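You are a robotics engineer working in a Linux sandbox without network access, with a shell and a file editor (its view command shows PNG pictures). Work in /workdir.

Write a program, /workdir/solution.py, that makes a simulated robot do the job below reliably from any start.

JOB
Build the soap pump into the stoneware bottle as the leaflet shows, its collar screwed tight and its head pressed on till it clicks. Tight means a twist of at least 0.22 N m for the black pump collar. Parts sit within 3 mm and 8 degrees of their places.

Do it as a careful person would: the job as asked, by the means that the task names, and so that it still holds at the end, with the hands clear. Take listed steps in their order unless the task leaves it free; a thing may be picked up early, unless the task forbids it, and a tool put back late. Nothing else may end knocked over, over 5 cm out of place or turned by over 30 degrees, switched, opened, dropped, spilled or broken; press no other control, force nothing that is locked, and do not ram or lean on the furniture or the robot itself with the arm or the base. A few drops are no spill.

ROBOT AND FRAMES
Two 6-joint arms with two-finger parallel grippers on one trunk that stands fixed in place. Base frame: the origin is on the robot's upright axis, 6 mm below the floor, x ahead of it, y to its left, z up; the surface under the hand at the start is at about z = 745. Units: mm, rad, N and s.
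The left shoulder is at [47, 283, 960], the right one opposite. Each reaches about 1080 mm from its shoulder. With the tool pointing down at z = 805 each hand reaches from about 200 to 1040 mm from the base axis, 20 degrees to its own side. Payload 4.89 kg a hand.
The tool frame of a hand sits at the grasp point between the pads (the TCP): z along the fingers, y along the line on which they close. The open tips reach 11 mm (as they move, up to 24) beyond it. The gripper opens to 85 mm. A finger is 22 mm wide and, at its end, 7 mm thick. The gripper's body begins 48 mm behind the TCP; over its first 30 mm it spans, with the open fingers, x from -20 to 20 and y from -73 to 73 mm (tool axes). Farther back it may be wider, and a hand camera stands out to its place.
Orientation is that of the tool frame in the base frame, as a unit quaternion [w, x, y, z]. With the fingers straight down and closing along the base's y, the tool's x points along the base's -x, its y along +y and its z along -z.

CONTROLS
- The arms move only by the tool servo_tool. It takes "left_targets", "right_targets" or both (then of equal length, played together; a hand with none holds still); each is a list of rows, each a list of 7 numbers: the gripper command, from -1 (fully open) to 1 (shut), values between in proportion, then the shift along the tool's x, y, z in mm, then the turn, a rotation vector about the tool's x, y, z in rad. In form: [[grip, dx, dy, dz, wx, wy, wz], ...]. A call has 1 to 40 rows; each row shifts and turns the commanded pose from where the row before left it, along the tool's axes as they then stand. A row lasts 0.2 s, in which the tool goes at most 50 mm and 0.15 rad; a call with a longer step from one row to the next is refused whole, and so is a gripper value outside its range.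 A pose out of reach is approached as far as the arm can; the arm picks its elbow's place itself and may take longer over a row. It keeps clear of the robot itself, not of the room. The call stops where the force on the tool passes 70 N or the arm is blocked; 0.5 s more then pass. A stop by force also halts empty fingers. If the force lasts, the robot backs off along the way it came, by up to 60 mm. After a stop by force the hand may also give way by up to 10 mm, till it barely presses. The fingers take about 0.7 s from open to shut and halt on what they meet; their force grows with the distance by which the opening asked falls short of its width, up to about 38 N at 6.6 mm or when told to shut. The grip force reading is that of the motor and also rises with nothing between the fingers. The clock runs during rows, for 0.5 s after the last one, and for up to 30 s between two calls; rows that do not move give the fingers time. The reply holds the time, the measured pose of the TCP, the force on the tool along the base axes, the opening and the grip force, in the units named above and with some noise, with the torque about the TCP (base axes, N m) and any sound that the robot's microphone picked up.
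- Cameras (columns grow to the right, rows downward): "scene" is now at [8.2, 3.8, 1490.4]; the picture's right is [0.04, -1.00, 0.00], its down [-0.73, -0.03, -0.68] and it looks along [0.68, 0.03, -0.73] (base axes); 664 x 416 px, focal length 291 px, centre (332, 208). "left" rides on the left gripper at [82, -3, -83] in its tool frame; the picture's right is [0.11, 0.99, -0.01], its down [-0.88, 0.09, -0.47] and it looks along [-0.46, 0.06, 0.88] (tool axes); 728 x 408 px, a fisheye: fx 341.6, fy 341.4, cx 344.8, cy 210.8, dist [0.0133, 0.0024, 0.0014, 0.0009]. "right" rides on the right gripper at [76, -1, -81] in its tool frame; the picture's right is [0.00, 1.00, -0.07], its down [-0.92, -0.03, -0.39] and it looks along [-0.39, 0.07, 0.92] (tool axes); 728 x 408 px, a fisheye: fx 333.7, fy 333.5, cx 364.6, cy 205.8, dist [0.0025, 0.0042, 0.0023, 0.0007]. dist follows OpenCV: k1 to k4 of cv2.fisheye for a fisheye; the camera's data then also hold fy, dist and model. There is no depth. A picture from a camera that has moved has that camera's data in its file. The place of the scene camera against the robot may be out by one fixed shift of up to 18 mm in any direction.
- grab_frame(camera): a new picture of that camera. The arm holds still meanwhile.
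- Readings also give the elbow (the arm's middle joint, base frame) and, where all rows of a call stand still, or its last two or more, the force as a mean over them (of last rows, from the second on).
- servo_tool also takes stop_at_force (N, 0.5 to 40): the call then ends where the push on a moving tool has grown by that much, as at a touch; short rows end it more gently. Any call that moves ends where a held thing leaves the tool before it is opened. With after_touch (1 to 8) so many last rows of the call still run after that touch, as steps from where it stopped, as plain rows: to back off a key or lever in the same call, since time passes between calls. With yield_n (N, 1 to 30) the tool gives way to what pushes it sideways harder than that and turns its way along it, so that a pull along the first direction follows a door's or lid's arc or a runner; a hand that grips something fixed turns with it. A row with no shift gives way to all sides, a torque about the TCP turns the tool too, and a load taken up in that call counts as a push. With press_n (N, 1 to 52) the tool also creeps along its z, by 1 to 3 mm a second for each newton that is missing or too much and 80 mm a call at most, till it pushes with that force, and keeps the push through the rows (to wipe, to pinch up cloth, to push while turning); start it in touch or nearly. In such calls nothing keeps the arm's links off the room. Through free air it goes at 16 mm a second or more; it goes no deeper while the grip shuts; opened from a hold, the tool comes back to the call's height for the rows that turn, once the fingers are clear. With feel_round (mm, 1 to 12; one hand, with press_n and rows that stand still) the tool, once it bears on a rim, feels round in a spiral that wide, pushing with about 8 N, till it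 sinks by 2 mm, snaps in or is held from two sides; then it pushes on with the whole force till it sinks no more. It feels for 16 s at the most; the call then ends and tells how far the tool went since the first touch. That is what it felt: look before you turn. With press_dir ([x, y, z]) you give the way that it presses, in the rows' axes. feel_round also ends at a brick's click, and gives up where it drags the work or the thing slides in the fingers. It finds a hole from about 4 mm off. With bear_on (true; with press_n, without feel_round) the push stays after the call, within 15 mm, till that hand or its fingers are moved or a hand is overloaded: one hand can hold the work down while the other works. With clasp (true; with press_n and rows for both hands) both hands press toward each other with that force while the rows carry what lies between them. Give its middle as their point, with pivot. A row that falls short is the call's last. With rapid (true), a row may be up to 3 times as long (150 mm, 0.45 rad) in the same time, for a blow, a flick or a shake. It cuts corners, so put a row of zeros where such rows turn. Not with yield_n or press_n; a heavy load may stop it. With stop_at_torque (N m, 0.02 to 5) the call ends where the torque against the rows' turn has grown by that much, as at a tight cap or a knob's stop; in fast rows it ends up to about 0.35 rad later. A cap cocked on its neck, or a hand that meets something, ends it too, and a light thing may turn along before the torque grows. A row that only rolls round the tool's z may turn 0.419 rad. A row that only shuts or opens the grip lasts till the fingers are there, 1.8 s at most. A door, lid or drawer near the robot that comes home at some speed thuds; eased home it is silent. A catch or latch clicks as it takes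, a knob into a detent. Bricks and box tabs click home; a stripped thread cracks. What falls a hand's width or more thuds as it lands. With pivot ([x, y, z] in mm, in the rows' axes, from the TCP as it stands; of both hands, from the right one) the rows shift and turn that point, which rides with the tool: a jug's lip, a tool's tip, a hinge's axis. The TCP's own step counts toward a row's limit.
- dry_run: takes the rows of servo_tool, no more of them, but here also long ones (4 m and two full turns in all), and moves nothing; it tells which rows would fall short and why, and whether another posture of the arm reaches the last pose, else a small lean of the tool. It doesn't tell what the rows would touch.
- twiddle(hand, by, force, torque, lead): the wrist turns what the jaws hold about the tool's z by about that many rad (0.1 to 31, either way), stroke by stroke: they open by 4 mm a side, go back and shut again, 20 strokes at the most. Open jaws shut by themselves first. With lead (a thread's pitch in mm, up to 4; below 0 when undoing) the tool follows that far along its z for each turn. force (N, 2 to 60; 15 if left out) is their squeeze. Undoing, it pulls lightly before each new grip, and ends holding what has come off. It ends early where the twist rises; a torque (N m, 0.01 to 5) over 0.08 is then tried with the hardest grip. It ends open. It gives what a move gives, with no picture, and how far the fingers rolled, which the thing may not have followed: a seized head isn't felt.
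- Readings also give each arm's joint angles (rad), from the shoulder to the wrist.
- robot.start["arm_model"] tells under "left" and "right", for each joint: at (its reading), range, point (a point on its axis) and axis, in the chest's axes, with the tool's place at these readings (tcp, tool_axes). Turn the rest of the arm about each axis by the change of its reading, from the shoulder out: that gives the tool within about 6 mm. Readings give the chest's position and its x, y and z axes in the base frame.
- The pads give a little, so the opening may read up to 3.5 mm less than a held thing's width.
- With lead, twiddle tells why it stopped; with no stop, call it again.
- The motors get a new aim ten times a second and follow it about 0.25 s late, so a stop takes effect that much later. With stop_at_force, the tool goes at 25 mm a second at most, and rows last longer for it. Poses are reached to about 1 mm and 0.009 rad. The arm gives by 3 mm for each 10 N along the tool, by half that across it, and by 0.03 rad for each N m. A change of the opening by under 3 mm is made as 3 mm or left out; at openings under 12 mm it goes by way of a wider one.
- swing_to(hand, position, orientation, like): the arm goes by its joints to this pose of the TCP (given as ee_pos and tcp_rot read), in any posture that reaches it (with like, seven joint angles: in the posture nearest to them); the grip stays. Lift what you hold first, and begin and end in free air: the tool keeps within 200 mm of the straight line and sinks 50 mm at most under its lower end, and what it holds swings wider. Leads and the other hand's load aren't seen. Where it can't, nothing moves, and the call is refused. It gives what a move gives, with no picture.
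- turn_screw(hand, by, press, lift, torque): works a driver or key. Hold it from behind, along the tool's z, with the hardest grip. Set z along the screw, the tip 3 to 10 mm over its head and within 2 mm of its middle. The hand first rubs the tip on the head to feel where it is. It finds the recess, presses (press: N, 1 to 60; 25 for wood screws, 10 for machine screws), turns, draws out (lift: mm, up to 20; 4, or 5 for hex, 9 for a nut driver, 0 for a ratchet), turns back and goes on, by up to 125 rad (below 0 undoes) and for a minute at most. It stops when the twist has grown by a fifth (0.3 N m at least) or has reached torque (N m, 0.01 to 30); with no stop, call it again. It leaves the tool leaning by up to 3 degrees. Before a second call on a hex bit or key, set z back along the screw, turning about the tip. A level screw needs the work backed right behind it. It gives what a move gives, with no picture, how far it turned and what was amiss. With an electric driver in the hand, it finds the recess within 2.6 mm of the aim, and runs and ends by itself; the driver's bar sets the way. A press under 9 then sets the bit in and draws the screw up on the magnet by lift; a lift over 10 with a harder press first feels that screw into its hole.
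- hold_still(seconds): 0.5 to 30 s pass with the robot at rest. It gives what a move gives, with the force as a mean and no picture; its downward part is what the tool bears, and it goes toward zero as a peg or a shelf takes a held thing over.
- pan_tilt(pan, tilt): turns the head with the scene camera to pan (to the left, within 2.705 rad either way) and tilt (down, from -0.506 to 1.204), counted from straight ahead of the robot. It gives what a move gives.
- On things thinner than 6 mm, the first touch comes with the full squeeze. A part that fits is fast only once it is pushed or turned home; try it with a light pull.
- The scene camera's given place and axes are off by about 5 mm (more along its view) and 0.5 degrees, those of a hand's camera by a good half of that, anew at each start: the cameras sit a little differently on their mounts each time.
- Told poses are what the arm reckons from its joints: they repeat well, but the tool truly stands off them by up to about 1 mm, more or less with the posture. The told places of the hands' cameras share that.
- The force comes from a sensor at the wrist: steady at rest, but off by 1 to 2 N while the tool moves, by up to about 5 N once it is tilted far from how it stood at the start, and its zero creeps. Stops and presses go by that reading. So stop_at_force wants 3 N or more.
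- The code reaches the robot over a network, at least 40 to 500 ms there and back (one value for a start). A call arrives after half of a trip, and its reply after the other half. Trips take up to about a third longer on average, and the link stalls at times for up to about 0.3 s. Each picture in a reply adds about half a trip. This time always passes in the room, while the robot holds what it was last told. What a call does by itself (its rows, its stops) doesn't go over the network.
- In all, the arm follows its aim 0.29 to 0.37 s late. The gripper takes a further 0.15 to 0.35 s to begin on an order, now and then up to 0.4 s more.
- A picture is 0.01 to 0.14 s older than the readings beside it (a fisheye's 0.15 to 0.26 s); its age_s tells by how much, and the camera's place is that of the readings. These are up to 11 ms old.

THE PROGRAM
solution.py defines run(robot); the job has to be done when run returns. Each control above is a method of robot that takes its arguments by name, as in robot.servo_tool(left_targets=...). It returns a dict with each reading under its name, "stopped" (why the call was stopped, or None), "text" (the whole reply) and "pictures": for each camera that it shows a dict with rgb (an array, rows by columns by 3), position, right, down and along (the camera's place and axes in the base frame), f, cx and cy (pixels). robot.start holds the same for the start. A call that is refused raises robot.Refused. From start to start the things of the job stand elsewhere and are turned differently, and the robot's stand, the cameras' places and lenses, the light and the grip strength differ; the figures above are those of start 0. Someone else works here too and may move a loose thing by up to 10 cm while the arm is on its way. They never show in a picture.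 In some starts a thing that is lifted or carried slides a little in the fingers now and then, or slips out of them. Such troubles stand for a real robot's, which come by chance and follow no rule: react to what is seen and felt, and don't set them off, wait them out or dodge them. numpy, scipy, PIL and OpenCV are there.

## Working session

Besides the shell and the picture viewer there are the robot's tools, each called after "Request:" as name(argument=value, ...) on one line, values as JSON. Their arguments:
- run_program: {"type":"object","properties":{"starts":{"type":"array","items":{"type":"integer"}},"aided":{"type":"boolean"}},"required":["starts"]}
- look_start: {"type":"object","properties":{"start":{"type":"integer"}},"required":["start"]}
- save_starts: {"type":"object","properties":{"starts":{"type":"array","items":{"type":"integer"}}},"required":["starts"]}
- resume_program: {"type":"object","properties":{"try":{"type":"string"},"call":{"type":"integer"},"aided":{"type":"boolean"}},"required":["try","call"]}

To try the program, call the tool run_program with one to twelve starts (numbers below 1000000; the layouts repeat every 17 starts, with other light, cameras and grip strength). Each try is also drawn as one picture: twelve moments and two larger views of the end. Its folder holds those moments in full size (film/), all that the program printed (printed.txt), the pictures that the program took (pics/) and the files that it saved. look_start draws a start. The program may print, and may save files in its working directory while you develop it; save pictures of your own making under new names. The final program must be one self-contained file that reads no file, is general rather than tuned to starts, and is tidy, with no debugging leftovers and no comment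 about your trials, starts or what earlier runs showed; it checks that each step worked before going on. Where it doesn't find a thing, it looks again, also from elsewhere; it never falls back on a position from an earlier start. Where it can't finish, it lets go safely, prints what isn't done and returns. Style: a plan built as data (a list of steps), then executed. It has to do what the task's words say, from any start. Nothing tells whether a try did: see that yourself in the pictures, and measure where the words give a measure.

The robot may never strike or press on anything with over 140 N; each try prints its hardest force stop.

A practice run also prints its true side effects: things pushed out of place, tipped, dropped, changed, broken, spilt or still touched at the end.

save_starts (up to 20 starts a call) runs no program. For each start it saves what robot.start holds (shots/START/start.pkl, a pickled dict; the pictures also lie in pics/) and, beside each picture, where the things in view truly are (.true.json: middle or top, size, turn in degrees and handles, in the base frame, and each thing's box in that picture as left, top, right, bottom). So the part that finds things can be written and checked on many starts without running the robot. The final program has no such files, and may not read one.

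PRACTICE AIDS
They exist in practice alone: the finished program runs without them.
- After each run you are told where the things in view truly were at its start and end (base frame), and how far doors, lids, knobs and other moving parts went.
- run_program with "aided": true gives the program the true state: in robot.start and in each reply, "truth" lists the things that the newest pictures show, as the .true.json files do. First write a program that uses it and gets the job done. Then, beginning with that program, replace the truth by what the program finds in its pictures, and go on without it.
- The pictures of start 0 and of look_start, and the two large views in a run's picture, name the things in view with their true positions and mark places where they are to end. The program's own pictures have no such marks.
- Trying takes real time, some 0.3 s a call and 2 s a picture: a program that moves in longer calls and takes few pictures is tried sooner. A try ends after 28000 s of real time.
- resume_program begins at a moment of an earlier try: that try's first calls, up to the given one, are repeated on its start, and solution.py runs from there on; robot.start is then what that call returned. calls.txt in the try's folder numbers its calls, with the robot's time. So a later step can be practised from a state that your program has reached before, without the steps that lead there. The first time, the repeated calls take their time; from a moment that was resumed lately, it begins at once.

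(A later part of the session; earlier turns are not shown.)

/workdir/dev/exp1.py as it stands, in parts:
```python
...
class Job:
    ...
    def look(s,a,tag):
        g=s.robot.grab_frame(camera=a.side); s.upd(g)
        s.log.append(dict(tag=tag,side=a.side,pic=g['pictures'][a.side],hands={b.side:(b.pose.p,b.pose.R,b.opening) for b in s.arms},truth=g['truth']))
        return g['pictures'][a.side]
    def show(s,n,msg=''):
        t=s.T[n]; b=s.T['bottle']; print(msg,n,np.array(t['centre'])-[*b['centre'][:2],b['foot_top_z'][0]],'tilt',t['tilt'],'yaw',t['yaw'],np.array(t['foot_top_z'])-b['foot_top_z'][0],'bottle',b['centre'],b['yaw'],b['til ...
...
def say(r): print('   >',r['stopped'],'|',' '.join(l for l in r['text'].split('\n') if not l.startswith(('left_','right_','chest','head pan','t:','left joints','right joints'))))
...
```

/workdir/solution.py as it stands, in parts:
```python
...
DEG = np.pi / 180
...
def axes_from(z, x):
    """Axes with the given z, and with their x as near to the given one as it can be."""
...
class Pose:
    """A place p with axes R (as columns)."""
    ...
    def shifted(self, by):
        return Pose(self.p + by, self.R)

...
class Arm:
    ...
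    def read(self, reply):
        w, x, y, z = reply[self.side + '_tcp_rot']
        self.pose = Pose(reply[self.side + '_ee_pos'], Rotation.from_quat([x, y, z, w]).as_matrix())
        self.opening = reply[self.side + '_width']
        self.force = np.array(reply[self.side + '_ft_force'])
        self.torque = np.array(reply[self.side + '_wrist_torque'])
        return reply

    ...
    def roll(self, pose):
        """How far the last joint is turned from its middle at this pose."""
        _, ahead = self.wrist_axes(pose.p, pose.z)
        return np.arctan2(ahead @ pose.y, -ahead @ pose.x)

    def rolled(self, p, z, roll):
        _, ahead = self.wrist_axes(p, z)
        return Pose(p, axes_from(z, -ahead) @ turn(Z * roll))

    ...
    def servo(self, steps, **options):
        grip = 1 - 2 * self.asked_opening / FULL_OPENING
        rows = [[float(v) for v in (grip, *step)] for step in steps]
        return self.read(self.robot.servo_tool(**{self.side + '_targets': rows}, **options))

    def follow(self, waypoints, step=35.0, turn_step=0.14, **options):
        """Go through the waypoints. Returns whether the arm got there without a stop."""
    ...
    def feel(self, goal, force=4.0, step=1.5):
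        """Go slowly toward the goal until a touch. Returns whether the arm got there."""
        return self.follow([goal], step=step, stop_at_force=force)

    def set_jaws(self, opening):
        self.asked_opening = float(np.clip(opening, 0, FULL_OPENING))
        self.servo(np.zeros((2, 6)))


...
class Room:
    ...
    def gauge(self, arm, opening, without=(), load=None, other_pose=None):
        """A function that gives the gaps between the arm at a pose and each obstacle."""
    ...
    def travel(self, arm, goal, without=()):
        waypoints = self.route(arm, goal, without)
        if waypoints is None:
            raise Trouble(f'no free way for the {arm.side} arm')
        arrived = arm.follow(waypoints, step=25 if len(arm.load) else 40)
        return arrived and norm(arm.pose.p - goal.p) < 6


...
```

```bash
cd /workdir && cat dev/exp1.py dev/main1.py dev/main2.py dev/data.py dev/geo.py dev/showlog.py dev/mont.py
```

```text
import pickle
np.set_printoptions(precision=2, suppress=True)
GR = dict(seal=(8.5,36,4), chamber=(125.5,34,5), ball=(5.5,11,3.5), spring=(23,16.4,5), piston=(48,11.2,9), collar=(14,45,7), sleeve=(11,21,6), head=(19,30,6))
class Job:
    def __init__(s, robot):
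        s.robot=robot; s.arms=[Arm(robot,'left'),Arm(robot,'right')]; s.room=Room(s.arms); s.log=[]; s.T=dict(T0)
        s.upd(robot.start)
        for a in s.arms:
            p=s.look(a,'start'); a.mount=a.pose.inverse()@Pose(p['position'],np.array([p['right'],p['down'],p['along']]).T)
        r=s.room; r.scale=0.973; r.table_z=746
        r.furniture=[Block(Pose([700,0,696]),(450,900,50)), Block(Pose([695,-84,750.3],turn(Z*-8*DEG)),(146,312,4.3)),
                     Block(Pose([866,-70,746],turn(Z*-7*DEG)@turn(Y*20*DEG))@Pose([50,0,140]),(50,215,140)), cylinder(Pose([738,108,755]),0,55,8)]
        s.sync()
    def upd(s,r):
        for t in r.get('truth',[]): s.T[t['name'].split()[-1]]=t
    def tp(s,n):
        t=s.T[n]; c=np.array(t['centre']); h=SHAPES[n].outline[-1][0]*s.room.scale
        if n=='head':
            R=turn(Z*(t['yaw']-90)*DEG); return Pose(c-R@[16.6,0,h/2],R)
        if n=='chamber' and t['tilt']>45:
            a=heading((t['yaw']-90)*DEG)*np.cos(6.3*DEG)+Z*np.sin(6.3*DEG); return Pose(c-a*h/2,axes_from(a,Z))
        return Pose(c-Z*h/2,turn(Z*(t['yaw']-90)*DEG))
    def sync(s):
        for n in SHAPES:
            if n in s.T: s.room.poses[n]=s.tp(n)
    def look(s,a,tag):
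        g=s.robot.grab_frame(camera=a.side); s.upd(g)
        s.log.append(dict(tag=tag,side=a.side,pic=g['pictures'][a.side],hands={b.side:(b.pose.p,b.pose.R,b.opening) for b in s.arms},truth=g['truth']))
        return g['pictures'][a.side]
    def show(s,n,msg=''):
        t=s.T[n]; b=s.T['bottle']; print(msg,n,np.array(t['centre'])-[*b['centre'][:2],b['foot_top_z'][0]],'tilt',t['tilt'],'yaw',t['yaw'],np.array(t['foot_top_z'])-b['foot_top_z'][0],'bottle',b['centre'],b['yaw'],b['tilt'])
    def park(s,a):
        sg=np.sign(a.base[1]); s.room.travel(a,a.rolled(np.array([520,sg*330-70,1080.]),-Z,0))
    def aim(s,a,target,az,el,dist,off=8*DEG):
        d=-(heading(az)*np.cos(el)+Z*np.sin(el))
        loc=unit(np.array([-np.sin(26*DEG+off),0,np.cos(26*DEG+off)]))
        R=axes_from(d,-Z)@axes_from(loc,X).T
        return Pose(target-d*dist-R@a.mount.p,R)
    def grasp(s,n,a):
        r=s.room; P=r.poses[n]; h,w,e=GR[n]; h*=r.scale; w*=r.scale; c=P.outward([0,0,h])
        gaps=r.gauge(a,w+14,[n]); gap=lambda p: gaps(p).min(); best=None
        F=axes_from(-P.z,Z)
        for psi in np.arange(0,360,15)*DEG:
            for th in np.array([0,10,-10,20,-20,42,-42])*DEG:
                R=F@turn(Z*psi)@turn(Y*th)
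                if R[2,2]>-0.65 or abs(R[2,1])>0.1: continue
                if n=='head' and R[:,0]@P.x<0.9: continue
                G=Pose(c+(e-tip_reach(w))*R[:,2],R); g=gap(G)
                if g<1: continue
                g2=gap(G.shifted(Z*25))
                cost=abs(th)/DEG+abs(a.roll(G))*3-min(g2,25)+ (20 if n=='chamber' and G.x[2]<0 else 0)
                if best is None or cost<best[0]: best=(cost,G,th,g,g2)
        print(n,'grasp',best[2]/DEG,best[3:]); return best[1]
    def fetch(s,n,a):
        r=s.room; o=r.other(a); s.park(o)
        h,w,e=GR[n]; w*=r.scale
        a.set_jaws(w+14)
        for k in range(3):
            G=s.grasp(n,a); old=r.poses[n].p
            r.travel(a,G.shifted(Z*45)); s.look(a,'pre '+n); s.sync()
            if norm(old-r.poses[n].p)<3: break
        if n=='chamber' and 0: return
        a.follow([G.shifted(Z*15)]); a.feel(G,5,2.5); s.look(a,'at '+n); a.set_jaws(0); print(n,'width',a.opening,'nominal',w,a.servo(np.zeros((1,6)))[a.side+'_finger_force'])
        held=a.pose.inverse()@r.poses.pop(n); a.load=held.outward(points_of(n,r.scale))
        r0=a.servo([[*(Z*10@a.pose.R),0,0,0]]*4); say(r0); print('lifted',a.opening)
        if r0['stopped']: a.load=np.zeros((0,3)); s.look(a,'lost'); s.sync(); return s.fetch(n,a)
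        return held
    def bring(s,n,a,held,z):
        r=s.room; o=r.other(a); B=r.poses['bottle']; sg=np.sign(a.base[1])
        T=Pose(B.p+Z*z,B.R)@held.inverse()
        if n!='head':
            T=Pose(B.p+Z*z,turn(Z*(sg*115*DEG-azimuth(T.x)))@B.R)@held.inverse()
        print('travel',r.travel(a,T)); o.set_jaws(85)
        gaps=r.gauge(o,85)
        for dist,az,el in product((185,200,215,230,250,280),(100,115,130,85),(18,26)):
            s.obs=s.aim(o,B.p+Z*(z+5),-sg*az*DEG,el*DEG,dist)
            if gaps(s.obs).min()>12 and r.gauge(o,85,other_pose=a.pose.shifted(-Z*dict(chamber=130,collar=75).get(n,30)))(s.obs).min()>12: break
        print('obs',dist,az,el,r.travel(o,s.obs))
        for k in range(2):
            s.look(a,'over '+n); s.look(o,'over '+n); s.show(n,'over')
            if n=='chamber' and k==0: 
                a.feel(a.pose.shifted(-Z*62),4,4); continue
            d=(s.tp('bottle').p-s.tp(n).p)*[1,1,0]
            if k==0 or norm(d)>0.9: a.feel(a.pose.shifted(d-Z*2))
    def put(s,n,a,depth):
        o=s.room.other(a); z0=a.pose.p[2]
        ok=a.feel(a.pose.shifted(-Z*depth),10 if n in ('piston','collar','chamber') else 5,1); print('down',ok,z0-a.pose.p[2],a.force); s.look(o,'down '+n); s.show(n,'down')
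    def release(s,n,a):
        o=s.room.other(a)
        a.set_jaws(a.opening+12); a.load=np.zeros((0,3)); a.follow([a.pose.shifted(Z*35)]); s.look(a,'rel '+n); s.look(o,'rel '+n); s.show(n,'released'); s.sync()
def say(r): print('   >',r['stopped'],'|',' '.join(l for l in r['text'].split('\n') if not l.startswith(('left_','right_','chest','head pan','t:','left joints','right joints'))))
def run(robot):
    s=Job(robot)
    try: main(s)
    finally: pickle.dump(s.log,open('log.pkl','wb'))
def ramp(s,n,a,forces,pic=True):
    o=s.room.other(a)
    for F in forces:
        r=a.servo(np.zeros((6,6)),press_n=F,press_dir=[float(v) for v in -Z@a.pose.R]); print('press',F,'z',a.pose.p,a.force,a.opening); say(r)
    s.look(o,'pressed '+n); s.show(n,'pressed')
def tamp(s,n,a,w,top,forces):
    B=s.room.poses['bottle']; a.set_jaws(w); sg=np.sign(a.base[1])
    P=Pose(B.p+Z*(top+tip_reach(w)+10),axes_from(-Z,heading(sg*115*DEG)))
    a.follow([P.shifted(Z*15),P]); a.feel(P.shifted(-Z*25),4,1); print('touch',a.pose.p[2]-tip_reach(w)-B.p[2], a.pose.p)
    ramp(s,n,a,forces); a.follow([a.pose.shifted(Z*30)]); a.set_jaws(60); s.look(a,'tamped '+n); s.look(s.room.other(a),'tamped '+n); s.show(n,'tamped'); s.sync()
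T0={'seal': {'name': 'red neck seal', 'centre': [572.0, -138.0, 760.0], 'size': [35.0, 35.0, 10.0], 'yaw': -76.0, 'tilt': 0, 'foot_top_z': [755.0, 764.0]}, 'chamber': {'name': 'white pump chamber', 'centre': [821.0, 80.0, 764.0], 'size': [33.0, 33.0, 131.0], 'yaw': -64.0, 'tilt': 83, 'foot_top_z': [737.0, 791.0]}, 'ball': {'name': 'steel valve ball', 'centre': [638.0, 110.0, 772.0], 'size': [11.0, 11.0, 11.0], 'yaw': -98.0, 'tilt': 0, 'foot_top_z': [767.0, 778.0]}, 'spring': {'name': 'pump spring', 'centre': [650.0, -202.0, 768.0], 'size': [16.0, 16.0, 27.0], 'yaw': -143.0, 'tilt': 0, 'foot_top_z': [755.0, 782.0]}, 'piston': {'name': 'blue piston', 'centre': [747.0, 139.0, 783.0], 'size': [17.0, 17.0, 56.0], 'yaw': 43.0, 'tilt': 0, 'foot_top_z': [755.0, 811.0]}, 'sleeve': {'name': 'yellow lock sleeve', 'centre': [505.0, -160.0, 754.0], 'size': [20.0, 20.0, 16.0], 'yaw': 74.0, 'tilt': 0, 'foot_top_z': [746.0, 761.0]}, 'collar': {'name': 'black pump collar', 'centre': [806.0, -159.0, 769.0], 'size': [44.0, 44.0, 29.0], 'yaw': 84.0, 'tilt': 0, 'foot_top_z': [755.0, 784.0]}, 'head': {'name': 'black pump head', 'centre': [533.0, -297.0, 766.0], 'size': [29.0, 62.0, 23.0], 'yaw': -174.0, 'tilt': 0, 'foot_top_z': [755.0, 778.0]}, 'bottle': {'name': 'stoneware bottle', 'centre': [642.0, -77.0, 822.0], 'size': [56.0, 56.0, 134.0], 'yaw': -98.0, 'tilt': 0, 'foot_top_z': [755.0, 889.0]}, 'board': {'name': 'pump parts board', 'centre': [695.0, -84.0, 778.0], 'size': [623.0, 292.0, 63.0], 'yaw': -98.0, 'tilt': 0, 'foot_top_z': [746.0, 809.0]}}
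def main(s):
    L,R=s.arms
    h=s.fetch('seal',R); s.bring('seal',R,h,134+12); s.put('seal',R,20); s.release('seal',R); tamp(s,'seal',R,20,142,[45])
    h=s.fetch('chamber',L); s.bring('chamber',L,h,137+12); s.put('chamber',L,75); s.release('chamber',L)
    s.park(L); B=s.room.poses['bottle']; s.room.travel(R,s.aim(R,B.p+Z*148,-120*DEG,88*DEG,150)); s.look(R,'inside empty')
    h=s.fetch('ball',L); s.bring('ball',L,h,148+12); s.put('ball',L,20); s.release('ball',L)
    s.park(L); B=s.room.poses['bottle']; s.room.travel(R,s.aim(R,B.p+Z*148,-120*DEG,88*DEG,150)); s.look(R,'inside ball'); s.show('ball')
    h=s.fetch('spring',R); s.bring('spring',R,h,148+12); s.put('spring',R,35); s.release('spring',R)
    s.park(L); s.room.travel(R,s.aim(R,B.p+Z*148,-120*DEG,88*DEG,150)); s.look(R,'inside spring'); s.show('spring')
    h=s.fetch('piston',L); s.bring('piston',L,h,148+12); s.put('piston',L,40); ramp(s,'piston',L,[15,15]); s.release('piston',L)
    h=s.fetch('collar',R); s.bring('collar',R,h,195); s.put('collar',R,78)
    ramp(s,'collar',R,[5,12])
    print('roll',R.roll(R.pose)); z0=R.pose.p[2]
    for i in range(8):
        r=R.servo([[0,0,0,0,0,0.2]]*2,press_n=6,stop_at_torque=0.3); print('%.2f'%R.roll(R.pose),'%.1f'%(R.pose.p[2]-z0),R.force,R.torque,r['stopped'])
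        if R.roll(R.pose)>2.5: break
    s.look(L,'t'); s.show('collar')
    for i in range(3):
        r=R.read(s.robot.twiddle(hand='right',by=3.14,force=30,torque=0.3,lead=3)); say(r); print(R.pose.p[2]-z0,R.roll(R.pose),R.opening,r['t']); s.look(L,'t'); s.show('collar')
def main(s):
    L,R=s.arms
    s.park(L); B=s.room.poses['bottle']; s.room.travel(R,s.aim(R,B.p+Z*148,-120*DEG,88*DEG,150)); s.look(R,'inside empty')
    h=s.fetch('ball',L); s.bring('ball',L,h,148+12); s.put('ball',L,20); s.release('ball',L)
    s.park(L); B=s.room.poses['bottle']; s.room.travel(R,s.aim(R,B.p+Z*148,-120*DEG,88*DEG,150)); s.look(R,'inside ball'); s.show('ball')
    h=s.fetch('spring',R); s.bring('spring',R,h,148+12); s.put('spring',R,35); s.release('spring',R)
    s.park(L); s.room.travel(R,s.aim(R,B.p+Z*148,-120*DEG,88*DEG,150)); s.look(R,'inside spring'); s.show('spring')
    h=s.fetch('piston',L); s.bring('piston',L,h,148+12); s.put('piston',L,40); ramp(s,'piston',L,[15,15]); s.release('piston',L)
    h=s.fetch('collar',R); s.bring('collar',R,h,195); s.put('collar',R,78)
    ramp(s,'collar',R,[5,12])
    print('roll',R.roll(R.pose)); z0=R.pose.p[2]
    for i in range(8):
        r=R.servo([[0,0,0,0,0,0.2]]*2,press_n=6,stop_at_torque=0.3); print('%.2f'%R.roll(R.pose),'%.1f'%(R.pose.p[2]-z0),R.force,R.torque,r['stopped'])
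        if R.roll(R.pose)>2.5: break
    s.look(L,'t'); s.show('collar')
    for i in range(3):
        r=R.read(s.robot.twiddle(hand='right',by=3.14,force=30,torque=0.3,lead=3)); say(r); print(R.pose.p[2]-z0,R.roll(R.pose),R.opening,r['t']); s.look(L,'t'); s.show('collar')
import json, glob, pickle, os, numpy as np, cv2
def starts():
    return sorted(int(os.path.basename(d)) for d in glob.glob('/workdir/shots/*'))
def truth(s):
    T={}
    for c in ['scene','left','right']:
        for t in json.load(open(f'/workdir/shots/{s}/pics/000_{c}.true.json'))['things']:
            T[t['name'].split()[-1]]=t
    return T
def start(s):
    return pickle.load(open(f'/workdir/shots/{s}/start.pkl','rb'))
def pic(f):
    d=json.load(open(f[:-4]+'.json'))
    d={k:(np.array(v) if isinstance(v,list) else v) for k,v in d.items()}
    d['rgb']=cv2.imread(f)[...,::-1].copy()
    return d
import numpy as np, cv2
def axes(p): return np.array([p['right'],p['down'],p['along']],float).T
def project(p,P):
    v=(np.asarray(P,float)-p['position'])@axes(p)
    if p.get('model')=='fisheye':
        r=np.hypot(v[...,0],v[...,1]); th=np.arctan2(r,v[...,2]); k=p['dist']
        td=th*(1+k[0]*th**2+k[1]*th**4+k[2]*th**6+k[3]*th**8); s=td/np.maximum(r,1e-9)
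        return np.stack([p['cx']+p['f']*s*v[...,0],p['cy']+p['fy']*s*v[...,1]],-1)
    return np.stack([p['cx']+p['f']*v[...,0]/v[...,2],p['cy']+p['f']*v[...,1]/v[...,2]],-1)
def closeup(p,c,half,n=600,gamma=1.0):
    "pinhole view aimed at c, world up; half = half width in mm at c"
    d=np.asarray(c,float)-p['position']; d/=np.linalg.norm(d)
    r=np.cross(d,[0,0,1.])
    if np.linalg.norm(r)<0.25: r=-np.array(p['right']); r-=d*(r@d)
    r/=np.linalg.norm(r); dn=np.cross(d,r)
    g=(np.arange(n)-(n-1)/2)*2*half/n
    P=np.asarray(c)+g[None,:,None]*r+g[:,None,None]*dn
    uv=project(p,P).astype(np.float32)
    im=cv2.remap(p['rgb'],uv[...,0],uv[...,1],cv2.INTER_CUBIC)
    return (255*(im/255.)**gamma).astype(np.uint8)[...,::-1].copy()
def grid(ims,cols):
    ims=list(ims)
    h=max(i.shape[0] for i in ims); w=max(i.shape[1] for i in ims)
    ims=[cv2.copyMakeBorder(i,0,h-i.shape[0],0,w-i.shape[1],0) for i in ims]
    while len(ims)%cols: ims.append(ims[0]*0)
    return np.vstack([np.hstack(ims[i:i+cols]) for i in range(0,len(ims),cols)])
import sys,pickle,re,cv2,numpy as np
from geo import *
# showlog.py run regex cols scale
log=pickle.load(open(sys.argv[1]+'/log.pkl','rb')); ims=[]
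for i,e in enumerate(log):
    lab='%d %s %s'%(i,e['tag'],e['side'])
    if re.search(sys.argv[2],lab):
        im=(255*(e['pic']['rgb'][::-1,::-1,::-1][:,104:624]/255.)**0.7).astype(np.uint8); sc=float(sys.argv[4])
        im=cv2.resize(im,None,fx=sc,fy=sc,interpolation=cv2.INTER_AREA); cv2.putText(im,lab,(3,14),0,.5,(0,255,255)); ims.append(im)
cv2.imwrite('/workdir/dev/m.png',grid(ims,int(sys.argv[3])))
import sys, cv2, numpy as np
# usage: mont.py out cols scale rot180 files...
out, cols, sc, r = sys.argv[1], int(sys.argv[2]), float(sys.argv[3]), int(sys.argv[4])
ims=[]
for f in sys.argv[5:]:
    im=cv2.imread(f)
    if r: im=im[::-1,::-1].copy()
    im=cv2.resize(im,None,fx=sc,fy=sc,interpolation=cv2.INTER_CUBIC if sc>=1 else cv2.INTER_AREA)
    cv2.putText(im,'/'.join(f.split('/')[-3::2]),(3,14),0,0.5,(0,255,255),1)
    ims.append(im)
h=max(i.shape[0] for i in ims); w=max(i.shape[1] for i in ims)
ims=[cv2.copyMakeBorder(i,0,h-i.shape[0],0,w-i.shape[1],0) for i in ims]
while len(ims)%cols: ims.append(ims[0]*0)
cv2.imwrite(out,np.vstack([np.hstack(ims[i:i+cols]) for i in range(0,len(ims),cols)]))
```

View /workdir/start0/pics/000_scene.png

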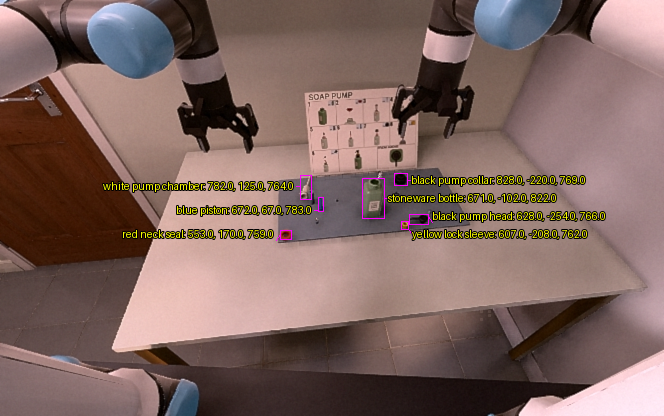

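```bash
cd /workdir && ls runs/019_start5 && tail -30 runs/019_start5/calls.txt && tail -40 runs/019_start5/printed.txt
```

```text
calls.txt
film
film.png
log.pkl
pics
printed.txt
solution.py
156 240.6 s servo_tool
157 245.3 s servo_tool
158 247.0 s servo_tool
159 250.5 s servo_tool
160 250.6 s grab_frame
161 250.8 s grab_frame
162 252.0 s servo_tool
163 252.1 s grab_frame
164 252.2 s grab_frame
165 261.1 s servo_tool
166 267.4 s servo_tool
167 267.5 s grab_frame
168 269.5 s servo_tool
169 271.5 s servo_tool
170 271.6 s grab_frame
171 272.8 s servo_tool
172 274.0 s servo_tool
173 275.1 s servo_tool
174 276.2 s servo_tool
175 277.4 s servo_tool
176 278.5 s servo_tool
177 279.7 s servo_tool
178 280.7 s servo_tool
179 280.8 s grab_frame
180 294.1 s twiddle
181 294.2 s grab_frame
182 308.1 s twiddle
183 308.2 s grab_frame
184 347.5 s twiddle
185 347.6 s grab_frame
press 15 z [642.6 -76.  944. ] [-1.8  0.6 14.7] 10.4
   > None | 
press 15 z [642.8 -75.9 944. ] [-2.1 -0.8 16. ] 10.4
   > None | 
pressed piston [  1.   0. 155.] tilt 0 yaw -98.0 [127. 184.] bottle [642.0, -77.0, 822.0] -98.0 0
released piston [  1.   0. 155.] tilt 0 yaw -98.0 [127. 184.] bottle [642.0, -77.0, 822.0] -98.0 0
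collar grasp 0.0 (np.float64(9.029786645604258), np.float64(34.02978664560426))
collar width 43.5 nominal 43.785 44.5
   > None | 
lifted 43.5
travel True
obs 215 100 18 True
over collar [  0.  -1. 209.] tilt 0 yaw 134.0 [195. 224.] bottle [642.0, -77.0, 822.0] -98.0 0
over collar [  0.   0. 207.] tilt 0 yaw 134.0 [192. 222.] bottle [642.0, -77.0, 822.0] -98.0 0
down False 61.799999999999955 [-0.9 -0.2  0.4]
down collar [  0.   0. 145.] tilt 0 yaw 134.0 [131. 160.] bottle [643.0, -77.0, 822.0] -98.0 0
press 5 z [642.9 -75.9 914.2] [-1.5 -0.9  4.5] 43.5
   > None | 
press 12 z [643.  -75.9 914.1] [-3.3 -1.5 12.8] 43.5
   > None | 
pressed collar [  0.   0. 145.] tilt 0 yaw 134.0 [130. 160.] bottle [643.0, -77.0, 822.0] -98.0 0
roll -0.8007100183147944
-0.40 -0.1 [-0.3 -0.6  4.2] [0.02 0.07 0.05] None
-0.01 -0.3 [ 0.  -0.5  6.9] [-0.05  0.2   0.03] None
0.40 -0.5 [ 1.1 -0.2  4.3] [-0.03  0.02  0.05] None
0.80 -0.6 [ 1.3 -1.2  4.8] [-0.01  0.06  0.05] None
1.19 -1.1 [-1.1 -3.5  5.2] [-0.06  0.21  0.1 ] None
1.59 -1.2 [-1.2 -1.9  7.3] [-0.07  0.29  0.04] None
2.00 -1.4 [-0.2 -1.1  4.4] [0.12 0.07 0.03] None
2.07 -1.3 [ 0.6 -1.1  0.1] [ 0.06 -0.02  0.06] stopped in row 2 (right hand): the torque grew by the amount asked; the commanded pose is now the measured one
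 collar [ -1.   1. 144.] tilt 1 yaw -31.0 [129. 159.] bottle [643.0, -76.0, 822.0] -96.0 0
   > the twist at the wrist rose to the torque asked for | fingers rolled: 0.017 strokes: 2 stopped: the twist at the wrist rose to the torque asked for
-0.5 2.1136078950566284 64.3 294.1
 collar [  0.   0. 144.] tilt 0 yaw -34.0 [129. 158.] bottle [644.0, -75.0, 822.0] -93.0 0
   > the twist at the wrist rose to the torque asked for | fingers rolled: 0.017 strokes: 2 stopped: the twist at the wrist rose to the torque asked for
0.5 2.1648575525318545 64.3 308.1
 collar [  0.   0. 144.] tilt 0 yaw -38.0 [129. 158.] bottle [644.0, -73.0, 822.0] -88.0 0
   > the twist at the wrist rose to the torque asked for | fingers rolled: 0.541 strokes: 3 stopped: the twist at the wrist rose to the torque asked for
2.0 2.192088849232125 85.1 347.5
 collar [  0.   0. 143.] tilt 0 yaw -92.0 [129. 158.] bottle [642.0, -75.0, 822.0] -107.0 0
```

```bash
cd /workdir && cat > dev/main3.py <<'EOF'
def hold(s,L):
    r=s.room; B=r.poses['bottle']
    out=-B.y if B.y[1]<0 else B.y
    z=-(out*np.cos(40*DEG)+Z*np.sin(40*DEG))
    G=Pose(B.p+Z*62+out*12,axes_from(z,-Z))
    print('gaps',r.gauge(L,85)(G), L.roll(G))
    pre=G.shifted(out*60+Z*20)
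    print(r.travel(L,pre)); L.feel(G,5,4); s.look(L,'hold'); L.set_jaws(0); print('held',L.opening,L.force,L.torque)
    return pre
def main(s):
    L,R=s.arms
    for n in ('seal','chamber','ball','spring','piston','collar'): s.room.poses.pop(n,None)
    s.show('collar')
    R.asked_opening=0
    R.set_jaws(56); R.follow([R.rolled(R.pose.p,R.pose.z,-2.5)])
    pre=hold(s,L); s.look(R,'t'); s.show('collar')
    z0=R.pose.p[2]; tot=0; top=0
    for k in range(3):
        R.set_jaws(0); print('shut',R.force,R.torque)
        while R.roll(R.pose)<2.5 and top<0.5:
            st=0.4 if top<0.1 else 0.06
            r=R.servo([[0,0,0,0,0,st/2]]*2+[[0]*6]*2,press_n=6); L.read(r); tot+=st; top=R.torque[2]
            print('%.2f %.2f'%(tot,R.roll(R.pose)),'%.1f'%(R.pose.p[2]-z0),R.force,R.torque,L.torque); 
            if r['stopped'] or 'sound' in r['text']: say(r)
        s.look(R,'t'); s.show('collar')
        R.set_jaws(56)
        if top>=0.5: break
        R.follow([R.rolled(R.pose.p,R.pose.z,-2.5)])
    R.follow([R.pose.shifted(Z*70)]); s.look(R,'t'); s.show('collar'); s.show('piston')
    L.set_jaws(85); L.follow([pre])
EOF
cat src/[a-d]_*.py dev/exp1.py dev/main3.py > solution.py
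```

```text
(no output)
```

Request:
resume_program(try="019_start5", call=169, aided=true)

```text
start 5: the program crashed; ended at 277 s after 4 calls; force stops 0; side effects: the hand isn't clear of sp collar; picture: runs/020_start5/film.png
truly, at the start (base frame, mm): red neck seal middle [572.0, -138.0, 760.0], turned -76.0 degrees; white pump chamber middle [821.0, 79.0, 764.0], turned -64.0 degrees; steel valve ball middle [638.0, 110.0, 772.0], turned -98.0 degrees; pump spring middle [650.0, -202.0, 768.0], turned -143.0 degrees; blue piston middle [747.0, 139.0, 783.0], turned 43.0 degrees; yellow lock sleeve middle [505.0, -161.0, 754.0], turned 74.0 degrees; black pump collar middle [806.0, -159.0, 769.0], turned 84.0 degrees; black pump head middle [532.0, -297.0, 766.0], turned -174.0 degrees; stoneware bottle middle [642.0, -77.0, 822.0], turned -98.0 degrees; pump parts board middle [695.0, -84.0, 778.0], turned -98.0 degrees
truly, at the end (base frame, mm): blue piston middle [643.0, -77.0, 910.0], turned -99.0 degrees; yellow lock sleeve middle [505.0, -161.0, 754.0], turned 74.0 degrees; black pump collar middle [643.0, -77.0, 900.0], turned 134.0 degrees; black pump head middle [532.0, -297.0, 766.0], turned -174.0 degrees; stoneware bottle middle [643.0, -77.0, 822.0], turned -98.0 degrees; pump parts board middle [695.0, -84.0, 778.0], turned -98.0 degrees; pump leaflet middle [963.0, -70.0, 879.0], turned -97.0 degrees
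 collar [  0.   0. 145.] tilt 0 yaw 134.0 [130. 160.] bottle [643.0, -77.0, 822.0] -98.0 0
gaps [40.   37.6  40.   40.   19.05 30.69  6.93 40.   40.   40.   40.   40.
 40.   40.   40.   40.   -3.56 -7.7  -0.27 -3.84  0.59 24.83 40.   40.
 40.   40.  ] 1.3843532430026286
Traceback (most recent call last):
  File "solution.py", line 495, in run
    try: main(s)
         ~~~~^^^
  File "solution.py", line 523, in main
    pre=hold(s,L); s.look(R,'t'); s.show('collar')
  File "solution.py", line 515, in hold
    print(r.travel(L,pre)); L.feel(G,5,4); s.look(L,'hold'); L.set_jaws(0); print('held',L.opening,L.force,L.torque)
          ~~~~~~~~^^^^^^^
  File "solution.py", line 397, in travel
    raise Trouble(f'no free way for the {arm.side} arm')
<run_path>.Trouble: no free way for the left arm
```

```bash
cd /workdir && sed -i 's/out\*np.cos(40\*DEG)+Z\*np.sin(40\*DEG)/out*np.cos(30*DEG)+Z*np.sin(30*DEG)/; s/B.p+Z\*62+out\*12/B.p+Z*58+out*20/' dev/main3.py && cat src/[a-d]_*.py dev/exp1.py dev/main3.py > solution.py
```

```text
(no output)
```

Request:
resume_program(try="019_start5", call=169, aided=true)

```text
start 5: the program ran to its end; ended at 390 s after 64 calls; force stops 0; side effects: none; picture: runs/021_start5/film.png
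truly, at the start (base frame, mm): red neck seal middle [572.0, -138.0, 760.0], turned -76.0 degrees; white pump chamber middle [821.0, 79.0, 764.0], turned -64.0 degrees; steel valve ball middle [638.0, 110.0, 772.0], turned -98.0 degrees; pump spring middle [650.0, -202.0, 768.0], turned -143.0 degrees; blue piston middle [747.0, 139.0, 783.0], turned 43.0 degrees; yellow lock sleeve middle [505.0, -161.0, 754.0], turned 74.0 degrees; black pump collar middle [806.0, -159.0, 769.0], turned 84.0 degrees; black pump head middle [532.0, -297.0, 766.0], turned -174.0 degrees; stoneware bottle middle [642.0, -77.0, 822.0], turned -98.0 degrees; pump parts board middle [695.0, -84.0, 778.0], turned -98.0 degrees
truly, at the end (base frame, mm): blue piston middle [644.0, -77.0, 910.0], turned -98.0 degrees; yellow lock sleeve middle [505.0, -161.0, 754.0], turned 74.0 degrees; black pump collar middle [643.0, -77.0, 893.0], turned -40.0 degrees; black pump head middle [533.0, -297.0, 766.0], turned -174.0 degrees; stoneware bottle middle [643.0, -77.0, 822.0], turned -98.0 degrees; pump parts board middle [695.0, -84.0, 778.0], turned -98.0 degrees; pump leaflet middle [963.0, -70.0, 879.0], turned -97.0 degrees
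0.  ] [ 0.12  0.13 -0.46]
5.20 2.69 -1.8 [-1.7 -2.9  7. ] [0.02 0.04 0.03] [ 0.23  0.16 -0.45]
 collar [  1.   0. 143.] tilt 0 yaw -165.0 [128. 158.] bottle [643.0, -76.0, 822.0] -98.0 0
shut [-0.5  0.  -0.1] [-0.03 -0.08  0.  ]
5.60 -2.10 -5.1 [-1.5 -0.7  6.4] [-0.01  0.05  0.03] [ 0.26  0.16 -0.45]
6.00 -1.70 -5.3 [-1.4 -0.3  5.7] [-0.03  0.04  0.03] [ 0.31  0.13 -0.45]
6.40 -1.30 -5.5 [-1.3 -1.4  6.3] [0.06 0.08 0.04] [ 0.22  0.12 -0.43]
6.80 -0.89 -6.0 [ 2.4 -1.   5.1] [0.02 0.04 0.  ] [ 0.21  0.21 -0.51]
7.20 -0.49 -6.2 [ 3.2 -1.1  5.8] [0.09 0.46 0.03] [ 0.42 -0.25 -0.47]
7.60 -0.09 -6.4 [ 2.1 -1.3  6.9] [0.03 0.27 0.03] [ 0.43 -0.11 -0.41]
8.00 0.31 -6.5 [ 0.5 -1.5  6.4] [ 0.04 -0.03  0.02] [ 0.15  0.21 -0.5 ]
8.40 0.71 -6.7 [ 1.5 -1.1  5.8] [-0.06 -0.03 -0.01] [ 0.15  0.24 -0.47]
8.80 1.10 -6.9 [ 1.5 -0.9  5.7] [-0.01  0.13  0.03] [ 0.5  -0.11 -0.48]
9.20 1.51 -7.0 [ 0.7 -0.8  6.1] [0.02 0.16 0.04] [ 0.21  0.18 -0.5 ]
9.60 1.91 -7.2 [ 0.6 -1.9  3.2] [-0.14  0.62  0.04] [ 0.49 -0.32 -0.47]
10.00 2.30 -7.4 [ 1.2 -1.3  4.6] [0.17 0.17 0.01] [ 0.21  0.05 -0.59]
10.40 2.71 -7.6 [-0.7 -1.2  6.2] [0.03 0.13 0.04] [ 0.26  0.08 -0.46]
 collar [  0.   0. 140.] tilt 0 yaw -103.0 [126. 155.] bottle [643.0, -77.0, 822.0] -98.0 0
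shut [ 0.3 -0.6  0.3] [0.09 0.02 0.01]
10.80 -2.10 -10.2 [-0.9 -0.9  5.8] [0.05 0.11 0.03] [ 0.29  0.15 -0.45]
11.20 -1.70 -10.3 [-0.5 -0.5  4.4] [-0.02  0.16  0.03] [ 0.3   0.17 -0.48]
11.60 -1.30 -10.7 [-0.4  0.1  5.2] [-0.03  0.16  0.03] [ 0.18  0.12 -0.53]
12.00 -0.90 -10.9 [-1.5 -1.5  6.2] [0.02 0.13 0.02] [ 0.36  0.11 -0.44]
12.40 -0.50 -11.1 [ 0.7 -1.4  5.2] [0.   0.08 0.01] [ 0.15  0.33 -0.44]
12.80 -0.10 -11.2 [ 0.8 -1.8  6.4] [0.07 0.04 0.02] [ 0.15  0.21 -0.42]
13.20 0.30 -11.4 [ 1.5 -0.1  6.6] [-0.15  0.18  0.01] [ 0.36  0.03 -0.42]
13.60 0.70 -11.6 [ 2.3 -0.5  4.2] [-0.12  0.03  0.03] [ 0.41 -0.03 -0.36]
14.00 1.10 -11.7 [ 1.6 -0.9  6.1] [0.   0.21 0.03] [ 0.5  -0.06 -0.42]
14.40 1.50 -11.8 [ 0.4 -4.1  6.8] [0.07 0.29 0.  ] [ 0.21  0.13 -0.46]
14.80 1.89 -12.0 [ 1.1 -3.4  5.9] [-0.1   0.43  0.03] [ 0.3   0.07 -0.44]
15.20 2.30 -12.2 [-1.7 -3.1  5.9] [0.07 0.4  0.02] [ 0.29  0.09 -0.46]
15.60 2.69 -12.5 [-1.2 -2.   5.9] [0.19 0.39 0.04] [ 0.14  0.14 -0.49]
 collar [  0.   0. 138.] tilt 0 yaw -40.0 [123. 153.] bottle [643.0, -77.0, 822.0] -98.0 0
 collar [  1.   0. 138.] tilt 0 yaw -40.0 [123. 153.] bottle [643.0, -77.0, 822.0] -98.0 0
 piston [  1.   0. 155.] tilt 0 yaw -98.0 [127. 184.] bottle [643.0, -77.0, 822.0] -98.0 0
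```

```bash
cd /workdir && tail -9 runs/021_start5/calls.txt; head -22 runs/021_start5/printed.txt; cat > dev/main4.py <<'EOF'
def main(s):
    L,R=s.arms
    for n in ('seal','chamber','ball','spring','piston','collar'): s.room.poses.pop(n,None)
    s.show('collar')
    L.asked_opening=0
    R.follow([R.rolled(R.pose.p+Z*7,R.pose.z,-2.5)])
    z0=R.pose.p[2]; tot=0; top=0
    for k in range(3):
        R.set_jaws(0); print('shut',R.force,R.torque)
        while R.roll(R.pose)<2.5 and top<1.5:
            st=0.2 if top<0.08 else 0.04
            r=R.servo([[0,0,0,0,0,st]]+[[0]*6]*2,press_n=6); L.read(r); tot+=st; top=R.torque[2]
            print('%.2f %.2f'%(tot,R.roll(R.pose)),'%.1f'%(R.pose.p[2]-z0),R.force,R.torque[2],L.torque[2]); 
            if r['stopped'] or 'sound' in r['text']: say(r)
            if top<0.15 and tot>8: break
        s.look(R,'t'); s.show('collar')
        R.set_jaws(56)
        if top>=1.5 or tot>8: break
        R.follow([R.rolled(R.pose.p+Z*2,R.pose.z,-2.5)])
    R.follow([R.pose.shifted(Z*70)]); s.look(R,'t'); s.show('collar'); s.show('piston')
EOF
cat src/[a-d]_*.py dev/exp1.py dev/main4.py > solution.py
```

```text
225 374.1 s servo_tool
226 375.7 s servo_tool
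227 375.8 s grab_frame
228 377.8 s servo_tool
229 386.2 s servo_tool
230 387.3 s servo_tool
231 387.4 s grab_frame
232 389.2 s servo_tool
233 390.3 s servo_tool
 collar [  0.   0. 145.] tilt 0 yaw 134.0 [130. 160.] bottle [643.0, -77.0, 822.0] -98.0 0
gaps [20.39 11.79 40.   40.   36.87 40.   14.28 40.   40.   40.   40.   40.
 40.   40.   40.   40.   19.57 13.92 20.91 17.33 24.21 40.   40.   40.
 40.   40.  ] 1.4269315301149395
True
held 56.3 [ 1.1 -1.6  1.9] [ 0.32  0.33 -0.51]
 collar [  1.   0. 145.] tilt 0 yaw 133.0 [130. 160.] bottle [643.0, -77.0, 822.0] -99.0 0
shut [ 1.2 -0.3 -0.3] [ 0.11 -0.03  0.02]
0.40 -2.10 0.3 [-1.4 -1.1  5.8] [0.06 0.01 0.04] [ 0.33  0.29 -0.49]
0.80 -1.70 0.2 [-1.4 -0.1  6.6] [-0.04  0.1   0.03] [ 0.32  0.21 -0.5 ]
1.20 -1.30 0.1 [1.4 2.2 4.9] [-0.03  0.16  0.03] [ 0.39 -0.1  -0.44]
1.60 -0.90 -0.1 [0.4 1.7 5.5] [0.04 0.06 0.03] [ 0.32  0.09 -0.49]
2.00 -0.51 -0.5 [ 2.3 -0.4  6.8] [0.09 0.18 0.04] [ 0.39 -0.02 -0.6 ]
2.40 -0.10 -0.7 [ 2.  -0.5  5.1] [-0.09  0.04  0.03] [ 0.25  0.03 -0.42]
2.80 0.30 -0.8 [ 1.7 -0.4  6. ] [-0.13  0.06  0.02] [ 0.27  0.08 -0.65]
3.20 0.70 -1.0 [ 1.7 -1.2  5.6] [0.02 0.09 0.04] [ 0.27  0.05 -0.48]
3.60 1.09 -1.1 [ 2.4 -2.   5.6] [-0.31  0.22  0.03] [ 0.51 -0.19 -0.49]
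4.00 1.50 -1.3 [ 0.4 -3.4  7.2] [-0.12  0.06  0.01] [ 0.1   0.31 -0.51]
4.40 1.90 -1.5 [ 0.2 -3.2  6. ] [-0.15  0.15  0.04] [ 0.24  0.18 -0.52]
4.80 2.30 -1.6 [ 0.  -3.5  5.5] [0.08 0.13 0.  ] [ 0.12  0.13 -0.46]
5.20 2.69 -1.8 [-1.7 -2.9  7. ] [0.02 0.04 0.03] [ 0.23  0.16 -0.45]
 collar [  1.   0. 143.] tilt 0 yaw -165.0 [128. 158.] bottle [643.0, -76.0, 822.0] -98.0 0
```

Request:
resume_program(try="021_start5", call=229, aided=true)

```text
start 5: the program ran to its end; ended at 678 s after 215 calls; force stops 0; side effects: sp bottle is still touched; picture: runs/022_start5/film.png
truly, at the start (base frame, mm): red neck seal middle [572.0, -138.0, 760.0], turned -76.0 degrees; white pump chamber middle [821.0, 79.0, 764.0], turned -64.0 degrees; steel valve ball middle [638.0, 110.0, 772.0], turned -98.0 degrees; pump spring middle [650.0, -202.0, 768.0], turned -143.0 degrees; blue piston middle [747.0, 139.0, 783.0], turned 43.0 degrees; yellow lock sleeve middle [505.0, -161.0, 754.0], turned 74.0 degrees; black pump collar middle [806.0, -159.0, 769.0], turned 84.0 degrees; black pump head middle [532.0, -297.0, 766.0], turned -174.0 degrees; stoneware bottle middle [642.0, -77.0, 822.0], turned -98.0 degrees; pump parts board middle [695.0, -84.0, 778.0], turned -98.0 degrees
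truly, at the end (base frame, mm): blue piston middle [645.0, -76.0, 910.0], turned -120.0 degrees; yellow lock sleeve middle [505.0, -161.0, 754.0], turned 74.0 degrees; black pump collar middle [644.0, -75.0, 892.0], turned 156.0 degrees; black pump head middle [533.0, -297.0, 766.0], turned -174.0 degrees; stoneware bottle middle [644.0, -75.0, 822.0], turned -102.0 degrees; pump parts board middle [695.0, -84.0, 778.0], turned -98.0 degrees; pump leaflet middle [963.0, -70.0, 879.0], turned -97.0 degrees
 -0.72
8.00 0.48 -7.0 [-1.9  3.1  4.9] 0.72 -1.05
8.04 0.51 -7.1 [-2.6  2.   6.8] 0.65 -0.98
8.08 0.55 -7.5 [-3.1  1.9  5.7] 0.85 -1.09
8.12 0.58 -7.6 [-0.6  1.8  4.8] 1.08 -1.4
8.16 0.61 -7.7 [1.1 2.1 5.5] 1.27 -1.53
8.20 0.66 -7.6 [-0.2  2.5  7.5] 0.88 -1.21
8.24 0.71 -7.7 [1.2 3.  7. ] 0.85 -1.31
8.28 0.75 -7.6 [2.1 2.5 4.6] 0.85 -1.23
8.32 0.79 -7.4 [3.3 1.5 5.9] 0.72 -1.13
8.36 0.84 -7.4 [ 3.4 -1.1  6.6] 0.6 -1.07
8.40 0.87 -7.4 [ 5.3 -0.7  5. ] 0.65 -1.17
8.44 0.91 -7.3 [ 3.  -0.1  6.4] 0.79 -1.32
8.48 0.95 -7.3 [ 2.2 -0.5  6.8] 0.69 -0.95
8.52 0.98 -7.3 [ 3.  -1.3  4.8] 1.06 -1.34
8.56 1.01 -7.3 [ 4.  -0.9  7.5] 1.17 -1.57
8.60 1.07 -7.2 [ 4.3 -1.7  5.2] 0.91 -1.55
8.64 1.11 -7.2 [ 5.4 -3.9  5.9] 0.82 -1.55
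8.68 1.15 -7.3 [ 4.9 -2.8  6. ] 0.71 -1.45
8.72 1.20 -7.2 [ 4.6 -3.4  7. ] 0.43 -1.19
8.76 1.24 -7.2 [ 4.4 -3.   4.6] 0.5 -1.13
8.80 1.28 -7.1 [ 5.5 -3.5  6.9] 0.62 -1.12
8.84 1.31 -7.1 [ 3.4 -3.3  5. ] 0.78 -1.43
8.88 1.34 -7.0 [ 5.  -3.9  5.1] 0.94 -1.61
8.92 1.38 -7.0 [ 1.1 -5.8  7.7] 1.03 -1.62
8.96 1.42 -7.0 [ 1.8 -5.8  7. ] 1.15 -1.63
9.00 1.47 -6.9 [ 4.2 -7.1  5.9] 0.85 -1.35
9.04 1.51 -7.0 [ 3.  -5.6  7.4] 0.6 -0.99
9.08 1.55 -7.2 [ 3.1 -4.7  6.8] 0.66 -1.19
9.12 1.59 -7.1 [ 3.4 -6.3  5.7] 0.53 -1.03
9.16 1.64 -7.1 [ 1.4 -5.4  7. ] 0.49 -0.94
9.20 1.67 -7.1 [ 2.1 -6.6  5.1] 0.78 -1.39
9.24 1.71 -7.0 [ 0.4 -6.4  8.4] 0.67 -1.11
9.28 1.74 -7.1 [ 1.6 -5.8  3.6] 0.96 -1.52
9.32 1.78 -6.8 [ 1.4 -5.8  5.2] 1.09 -1.59
9.36 1.81 -6.8 [ 1.1 -6.2  5.8] 1.09 -1.59
9.40 1.85 -6.7 [ 1.2 -7.3  5. ] 1.3 -1.81
9.44 1.91 -6.8 [ 1.2 -5.7  4.2] 0.72 -1.22
9.48 1.95 -7.2 [ 0.2 -3.5  5. ] 0.64 -1.06
9.52 2.00 -7.2 [-0.8 -4.1  6.5] 0.58 -1.03
9.56 2.04 -7.3 [-0.5 -3.1  6.8] 0.45 -0.83
9.60 2.07 -7.4 [-0.3 -3.3  3.6] 0.64 -1.08
9.64 2.11 -7.6 [-1.3 -0.8  6.3] 0.71 -1.07
9.68 2.15 -7.8 [-1.3 -0.3  6.4] 0.82 -1.18
9.72 2.18 -7.8 [-0.5 -1.   5.6] 1.0 -1.3
9.76 2.21 -7.7 [-2.9 -1.3  5.8] 1.39 -1.78
9.80 2.26 -7.5 [-3.2 -2.   7.1] 0.95 -1.31
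9.84 2.30 -7.4 [-0.7 -3.9  4.5] 0.92 -1.33
9.88 2.35 -7.4 [-2.1 -2.1  5.2] 0.83 -1.2
9.92 2.39 -7.2 [-1.9 -4.1  6.2] 0.76 -1.22
9.96 2.43 -7.2 [-1.7 -2.6  4.8] 0.6 -1.0
10.00 2.47 -7.1 [-3.6 -1.7  6.3] 0.56 -0.92
10.04 2.51 -7.0 [-3.8 -3.6  6.3] 0.83 -1.21
 collar [  1.   1. 137.] tilt 0 yaw 155.0 [122. 152.] bottle [643.0, -75.0, 822.0] -103.0 0
 collar [  0.   0. 137.] tilt 0 yaw 156.0 [122. 152.] bottle [644.0, -75.0, 822.0] -102.0 0
 piston [  1.  -1. 155.] tilt 0 yaw -120.0 [127. 184.] bottle [644.0, -75.0, 822.0] -102.0 0
```

```bash
cd /workdir && head -50 runs/022_start5/printed.txt; grep -n '>' runs/022_start5/printed.txt | head; sed -n 229,262p runs/022_start5/calls.txt
```

```text
 collar [  1.   0. 138.] tilt 0 yaw -40.0 [123. 153.] bottle [643.0, -77.0, 822.0] -98.0 0
shut [-0.1 -0.1  0.3] [ 0.03  0.05 -0.02]
0.20 -2.30 0.0 [-1.4 -0.5  5.4] 0.03 -0.5
0.40 -2.10 -0.1 [-2.4 -0.3  7. ] 0.02 -0.38
0.60 -1.90 -0.1 [-0.1 -0.1  5.3] 0.01 -0.45
0.80 -1.70 -0.2 [-2.3 -0.8  6.4] 0.01 -0.4
1.00 -1.50 -0.3 [-0.3 -0.4  5.5] 0.0 -0.51
1.20 -1.30 -0.4 [-1.7 -1.9  5.7] 0.0 -0.41
1.40 -1.10 -0.5 [-1.2 -1.2  6.6] 0.03 -0.45
1.60 -0.90 -0.4 [ 0.8 -1.5  5.5] 0.03 -0.51
1.80 -0.70 -0.5 [ 1.1 -1.9  8.2] 0.03 -0.44
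2.00 -0.50 -0.6 [ 1.6 -0.4  6. ] 0.04 -0.52
2.20 -0.30 -0.7 [ 2.5 -1.5  6. ] 0.05 -0.5
2.40 -0.12 -0.8 [ 2.1 -1.9  5.6] 0.42 -0.85
2.44 -0.07 -0.9 [ 2.9 -1.7  5.7] 0.49 -1.0
2.48 -0.03 -1.3 [ 0.6 -1.3  5.9] 0.42 -0.99
2.52 0.01 -1.5 [ 1.8 -1.3  5.9] 0.39 -0.93
2.56 0.05 -1.6 [ 2.  -0.9  5.8] 0.43 -0.75
2.60 0.08 -1.6 [ 1.6 -2.6  5.8] 0.54 -0.99
2.64 0.12 -1.7 [ 2.2 -2.2  5.7] 0.59 -1.06
2.68 0.16 -1.8 [ 0.6 -2.2  6.2] 0.64 -1.14
2.72 0.20 -1.8 [-0.6 -2.4  5.7] 0.71 -1.19
2.76 0.23 -1.9 [ 1.7 -2.   5.4] 0.82 -1.4
2.80 0.27 -2.0 [ 0.1 -1.3  5.5] 0.87 -1.38
2.84 0.32 -2.1 [ 1.6 -1.4  6.5] 0.76 -1.37
2.88 0.36 -2.3 [ 2.3 -2.1  5.1] 0.68 -1.35
2.92 0.40 -2.6 [ 0.3 -1.2  6. ] 0.62 -1.2
2.96 0.44 -2.7 [ 1.1 -3.3  5.5] 0.55 -1.05
3.00 0.49 -2.9 [ 1.3 -1.2  6.3] 0.36 -0.93
3.04 0.52 -3.0 [-0.6 -0.9  6. ] 0.65 -1.06
3.08 0.56 -3.1 [-0.6 -1.2  6.2] 0.58 -0.98
3.12 0.60 -3.3 [-0.5 -1.4  3.6] 0.69 -1.1
3.16 0.64 -3.6 [-0.6  0.3  5.7] 0.81 -1.18
3.20 0.67 -3.9 [ 0.1 -1.4  4.4] 0.84 -1.33
3.24 0.71 -4.0 [ 0.4 -0.1  4.5] 0.97 -1.28
3.28 0.75 -4.2 [ 0.4 -1.2  3.6] 1.08 -1.51
3.32 0.80 -4.5 [-0.3 -2.9  3.9] 0.72 -1.19
3.36 0.84 -4.7 [-0.3 -3.   4.4] 0.65 -1.13
3.40 0.88 -4.9 [ 0.  -2.9  3.1] 0.6 -1.07
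3.44 0.93 -5.2 [ 0.3 -4.2  4.4] 0.49 -0.98
3.48 0.97 -5.4 [-0.6 -3.1  5.8] 0.39 -0.83
3.52 1.01 -5.5 [ 0.5 -3.4  5.3] 0.56 -1.1
3.56 1.04 -5.6 [-0.4 -2.6  6.5] 0.66 -1.13
3.60 1.08 -5.7 [ 1.8 -1.6  5.1] 0.83 -1.46
3.64 1.11 -5.8 [-0.2 -4.5  4.8] 1.0 -1.53
3.68 1.15 -5.9 [-1.8 -3.6  6.2] 1.03 -1.46
3.72 1.20 -6.2 [-1.2 -2.9  4.9] 0.72 -1.21
3.76 1.24 -6.3 [-1.5 -3.8  6.7] 0.66 -1.11
3.80 1.28 -6.5 [-0.3 -1.4  2.2] 0.59 -1.1
3.84 1.32 -6.7 [-1.2 -3.   5.5] 0.55 -0.98
229 386.2 s servo_tool
230 386.3 s grab_frame
231 386.4 s grab_frame
232 387.4 s servo_tool
233 389.8 s servo_tool
234 391.1 s servo_tool
235 392.5 s servo_tool
236 393.8 s servo_tool
237 395.2 s servo_tool
238 396.5 s servo_tool
239 397.8 s servo_tool
240 399.1 s servo_tool
241 400.5 s servo_tool
242 401.8 s servo_tool
243 403.1 s servo_tool
244 404.5 s servo_tool
245 405.8 s servo_tool
246 407.1 s servo_tool
247 408.5 s servo_tool
248 409.8 s servo_tool
249 411.2 s servo_tool
250 412.5 s servo_tool
251 413.8 s servo_tool
252 415.2 s servo_tool
253 416.5 s servo_tool
254 417.8 s servo_tool
255 419.1 s servo_tool
256 420.5 s servo_tool
257 421.8 s servo_tool
258 423.1 s servo_tool
259 424.5 s servo_tool
260 425.8 s servo_tool
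261 427.1 s servo_tool
262 428.4 s servo_tool
```

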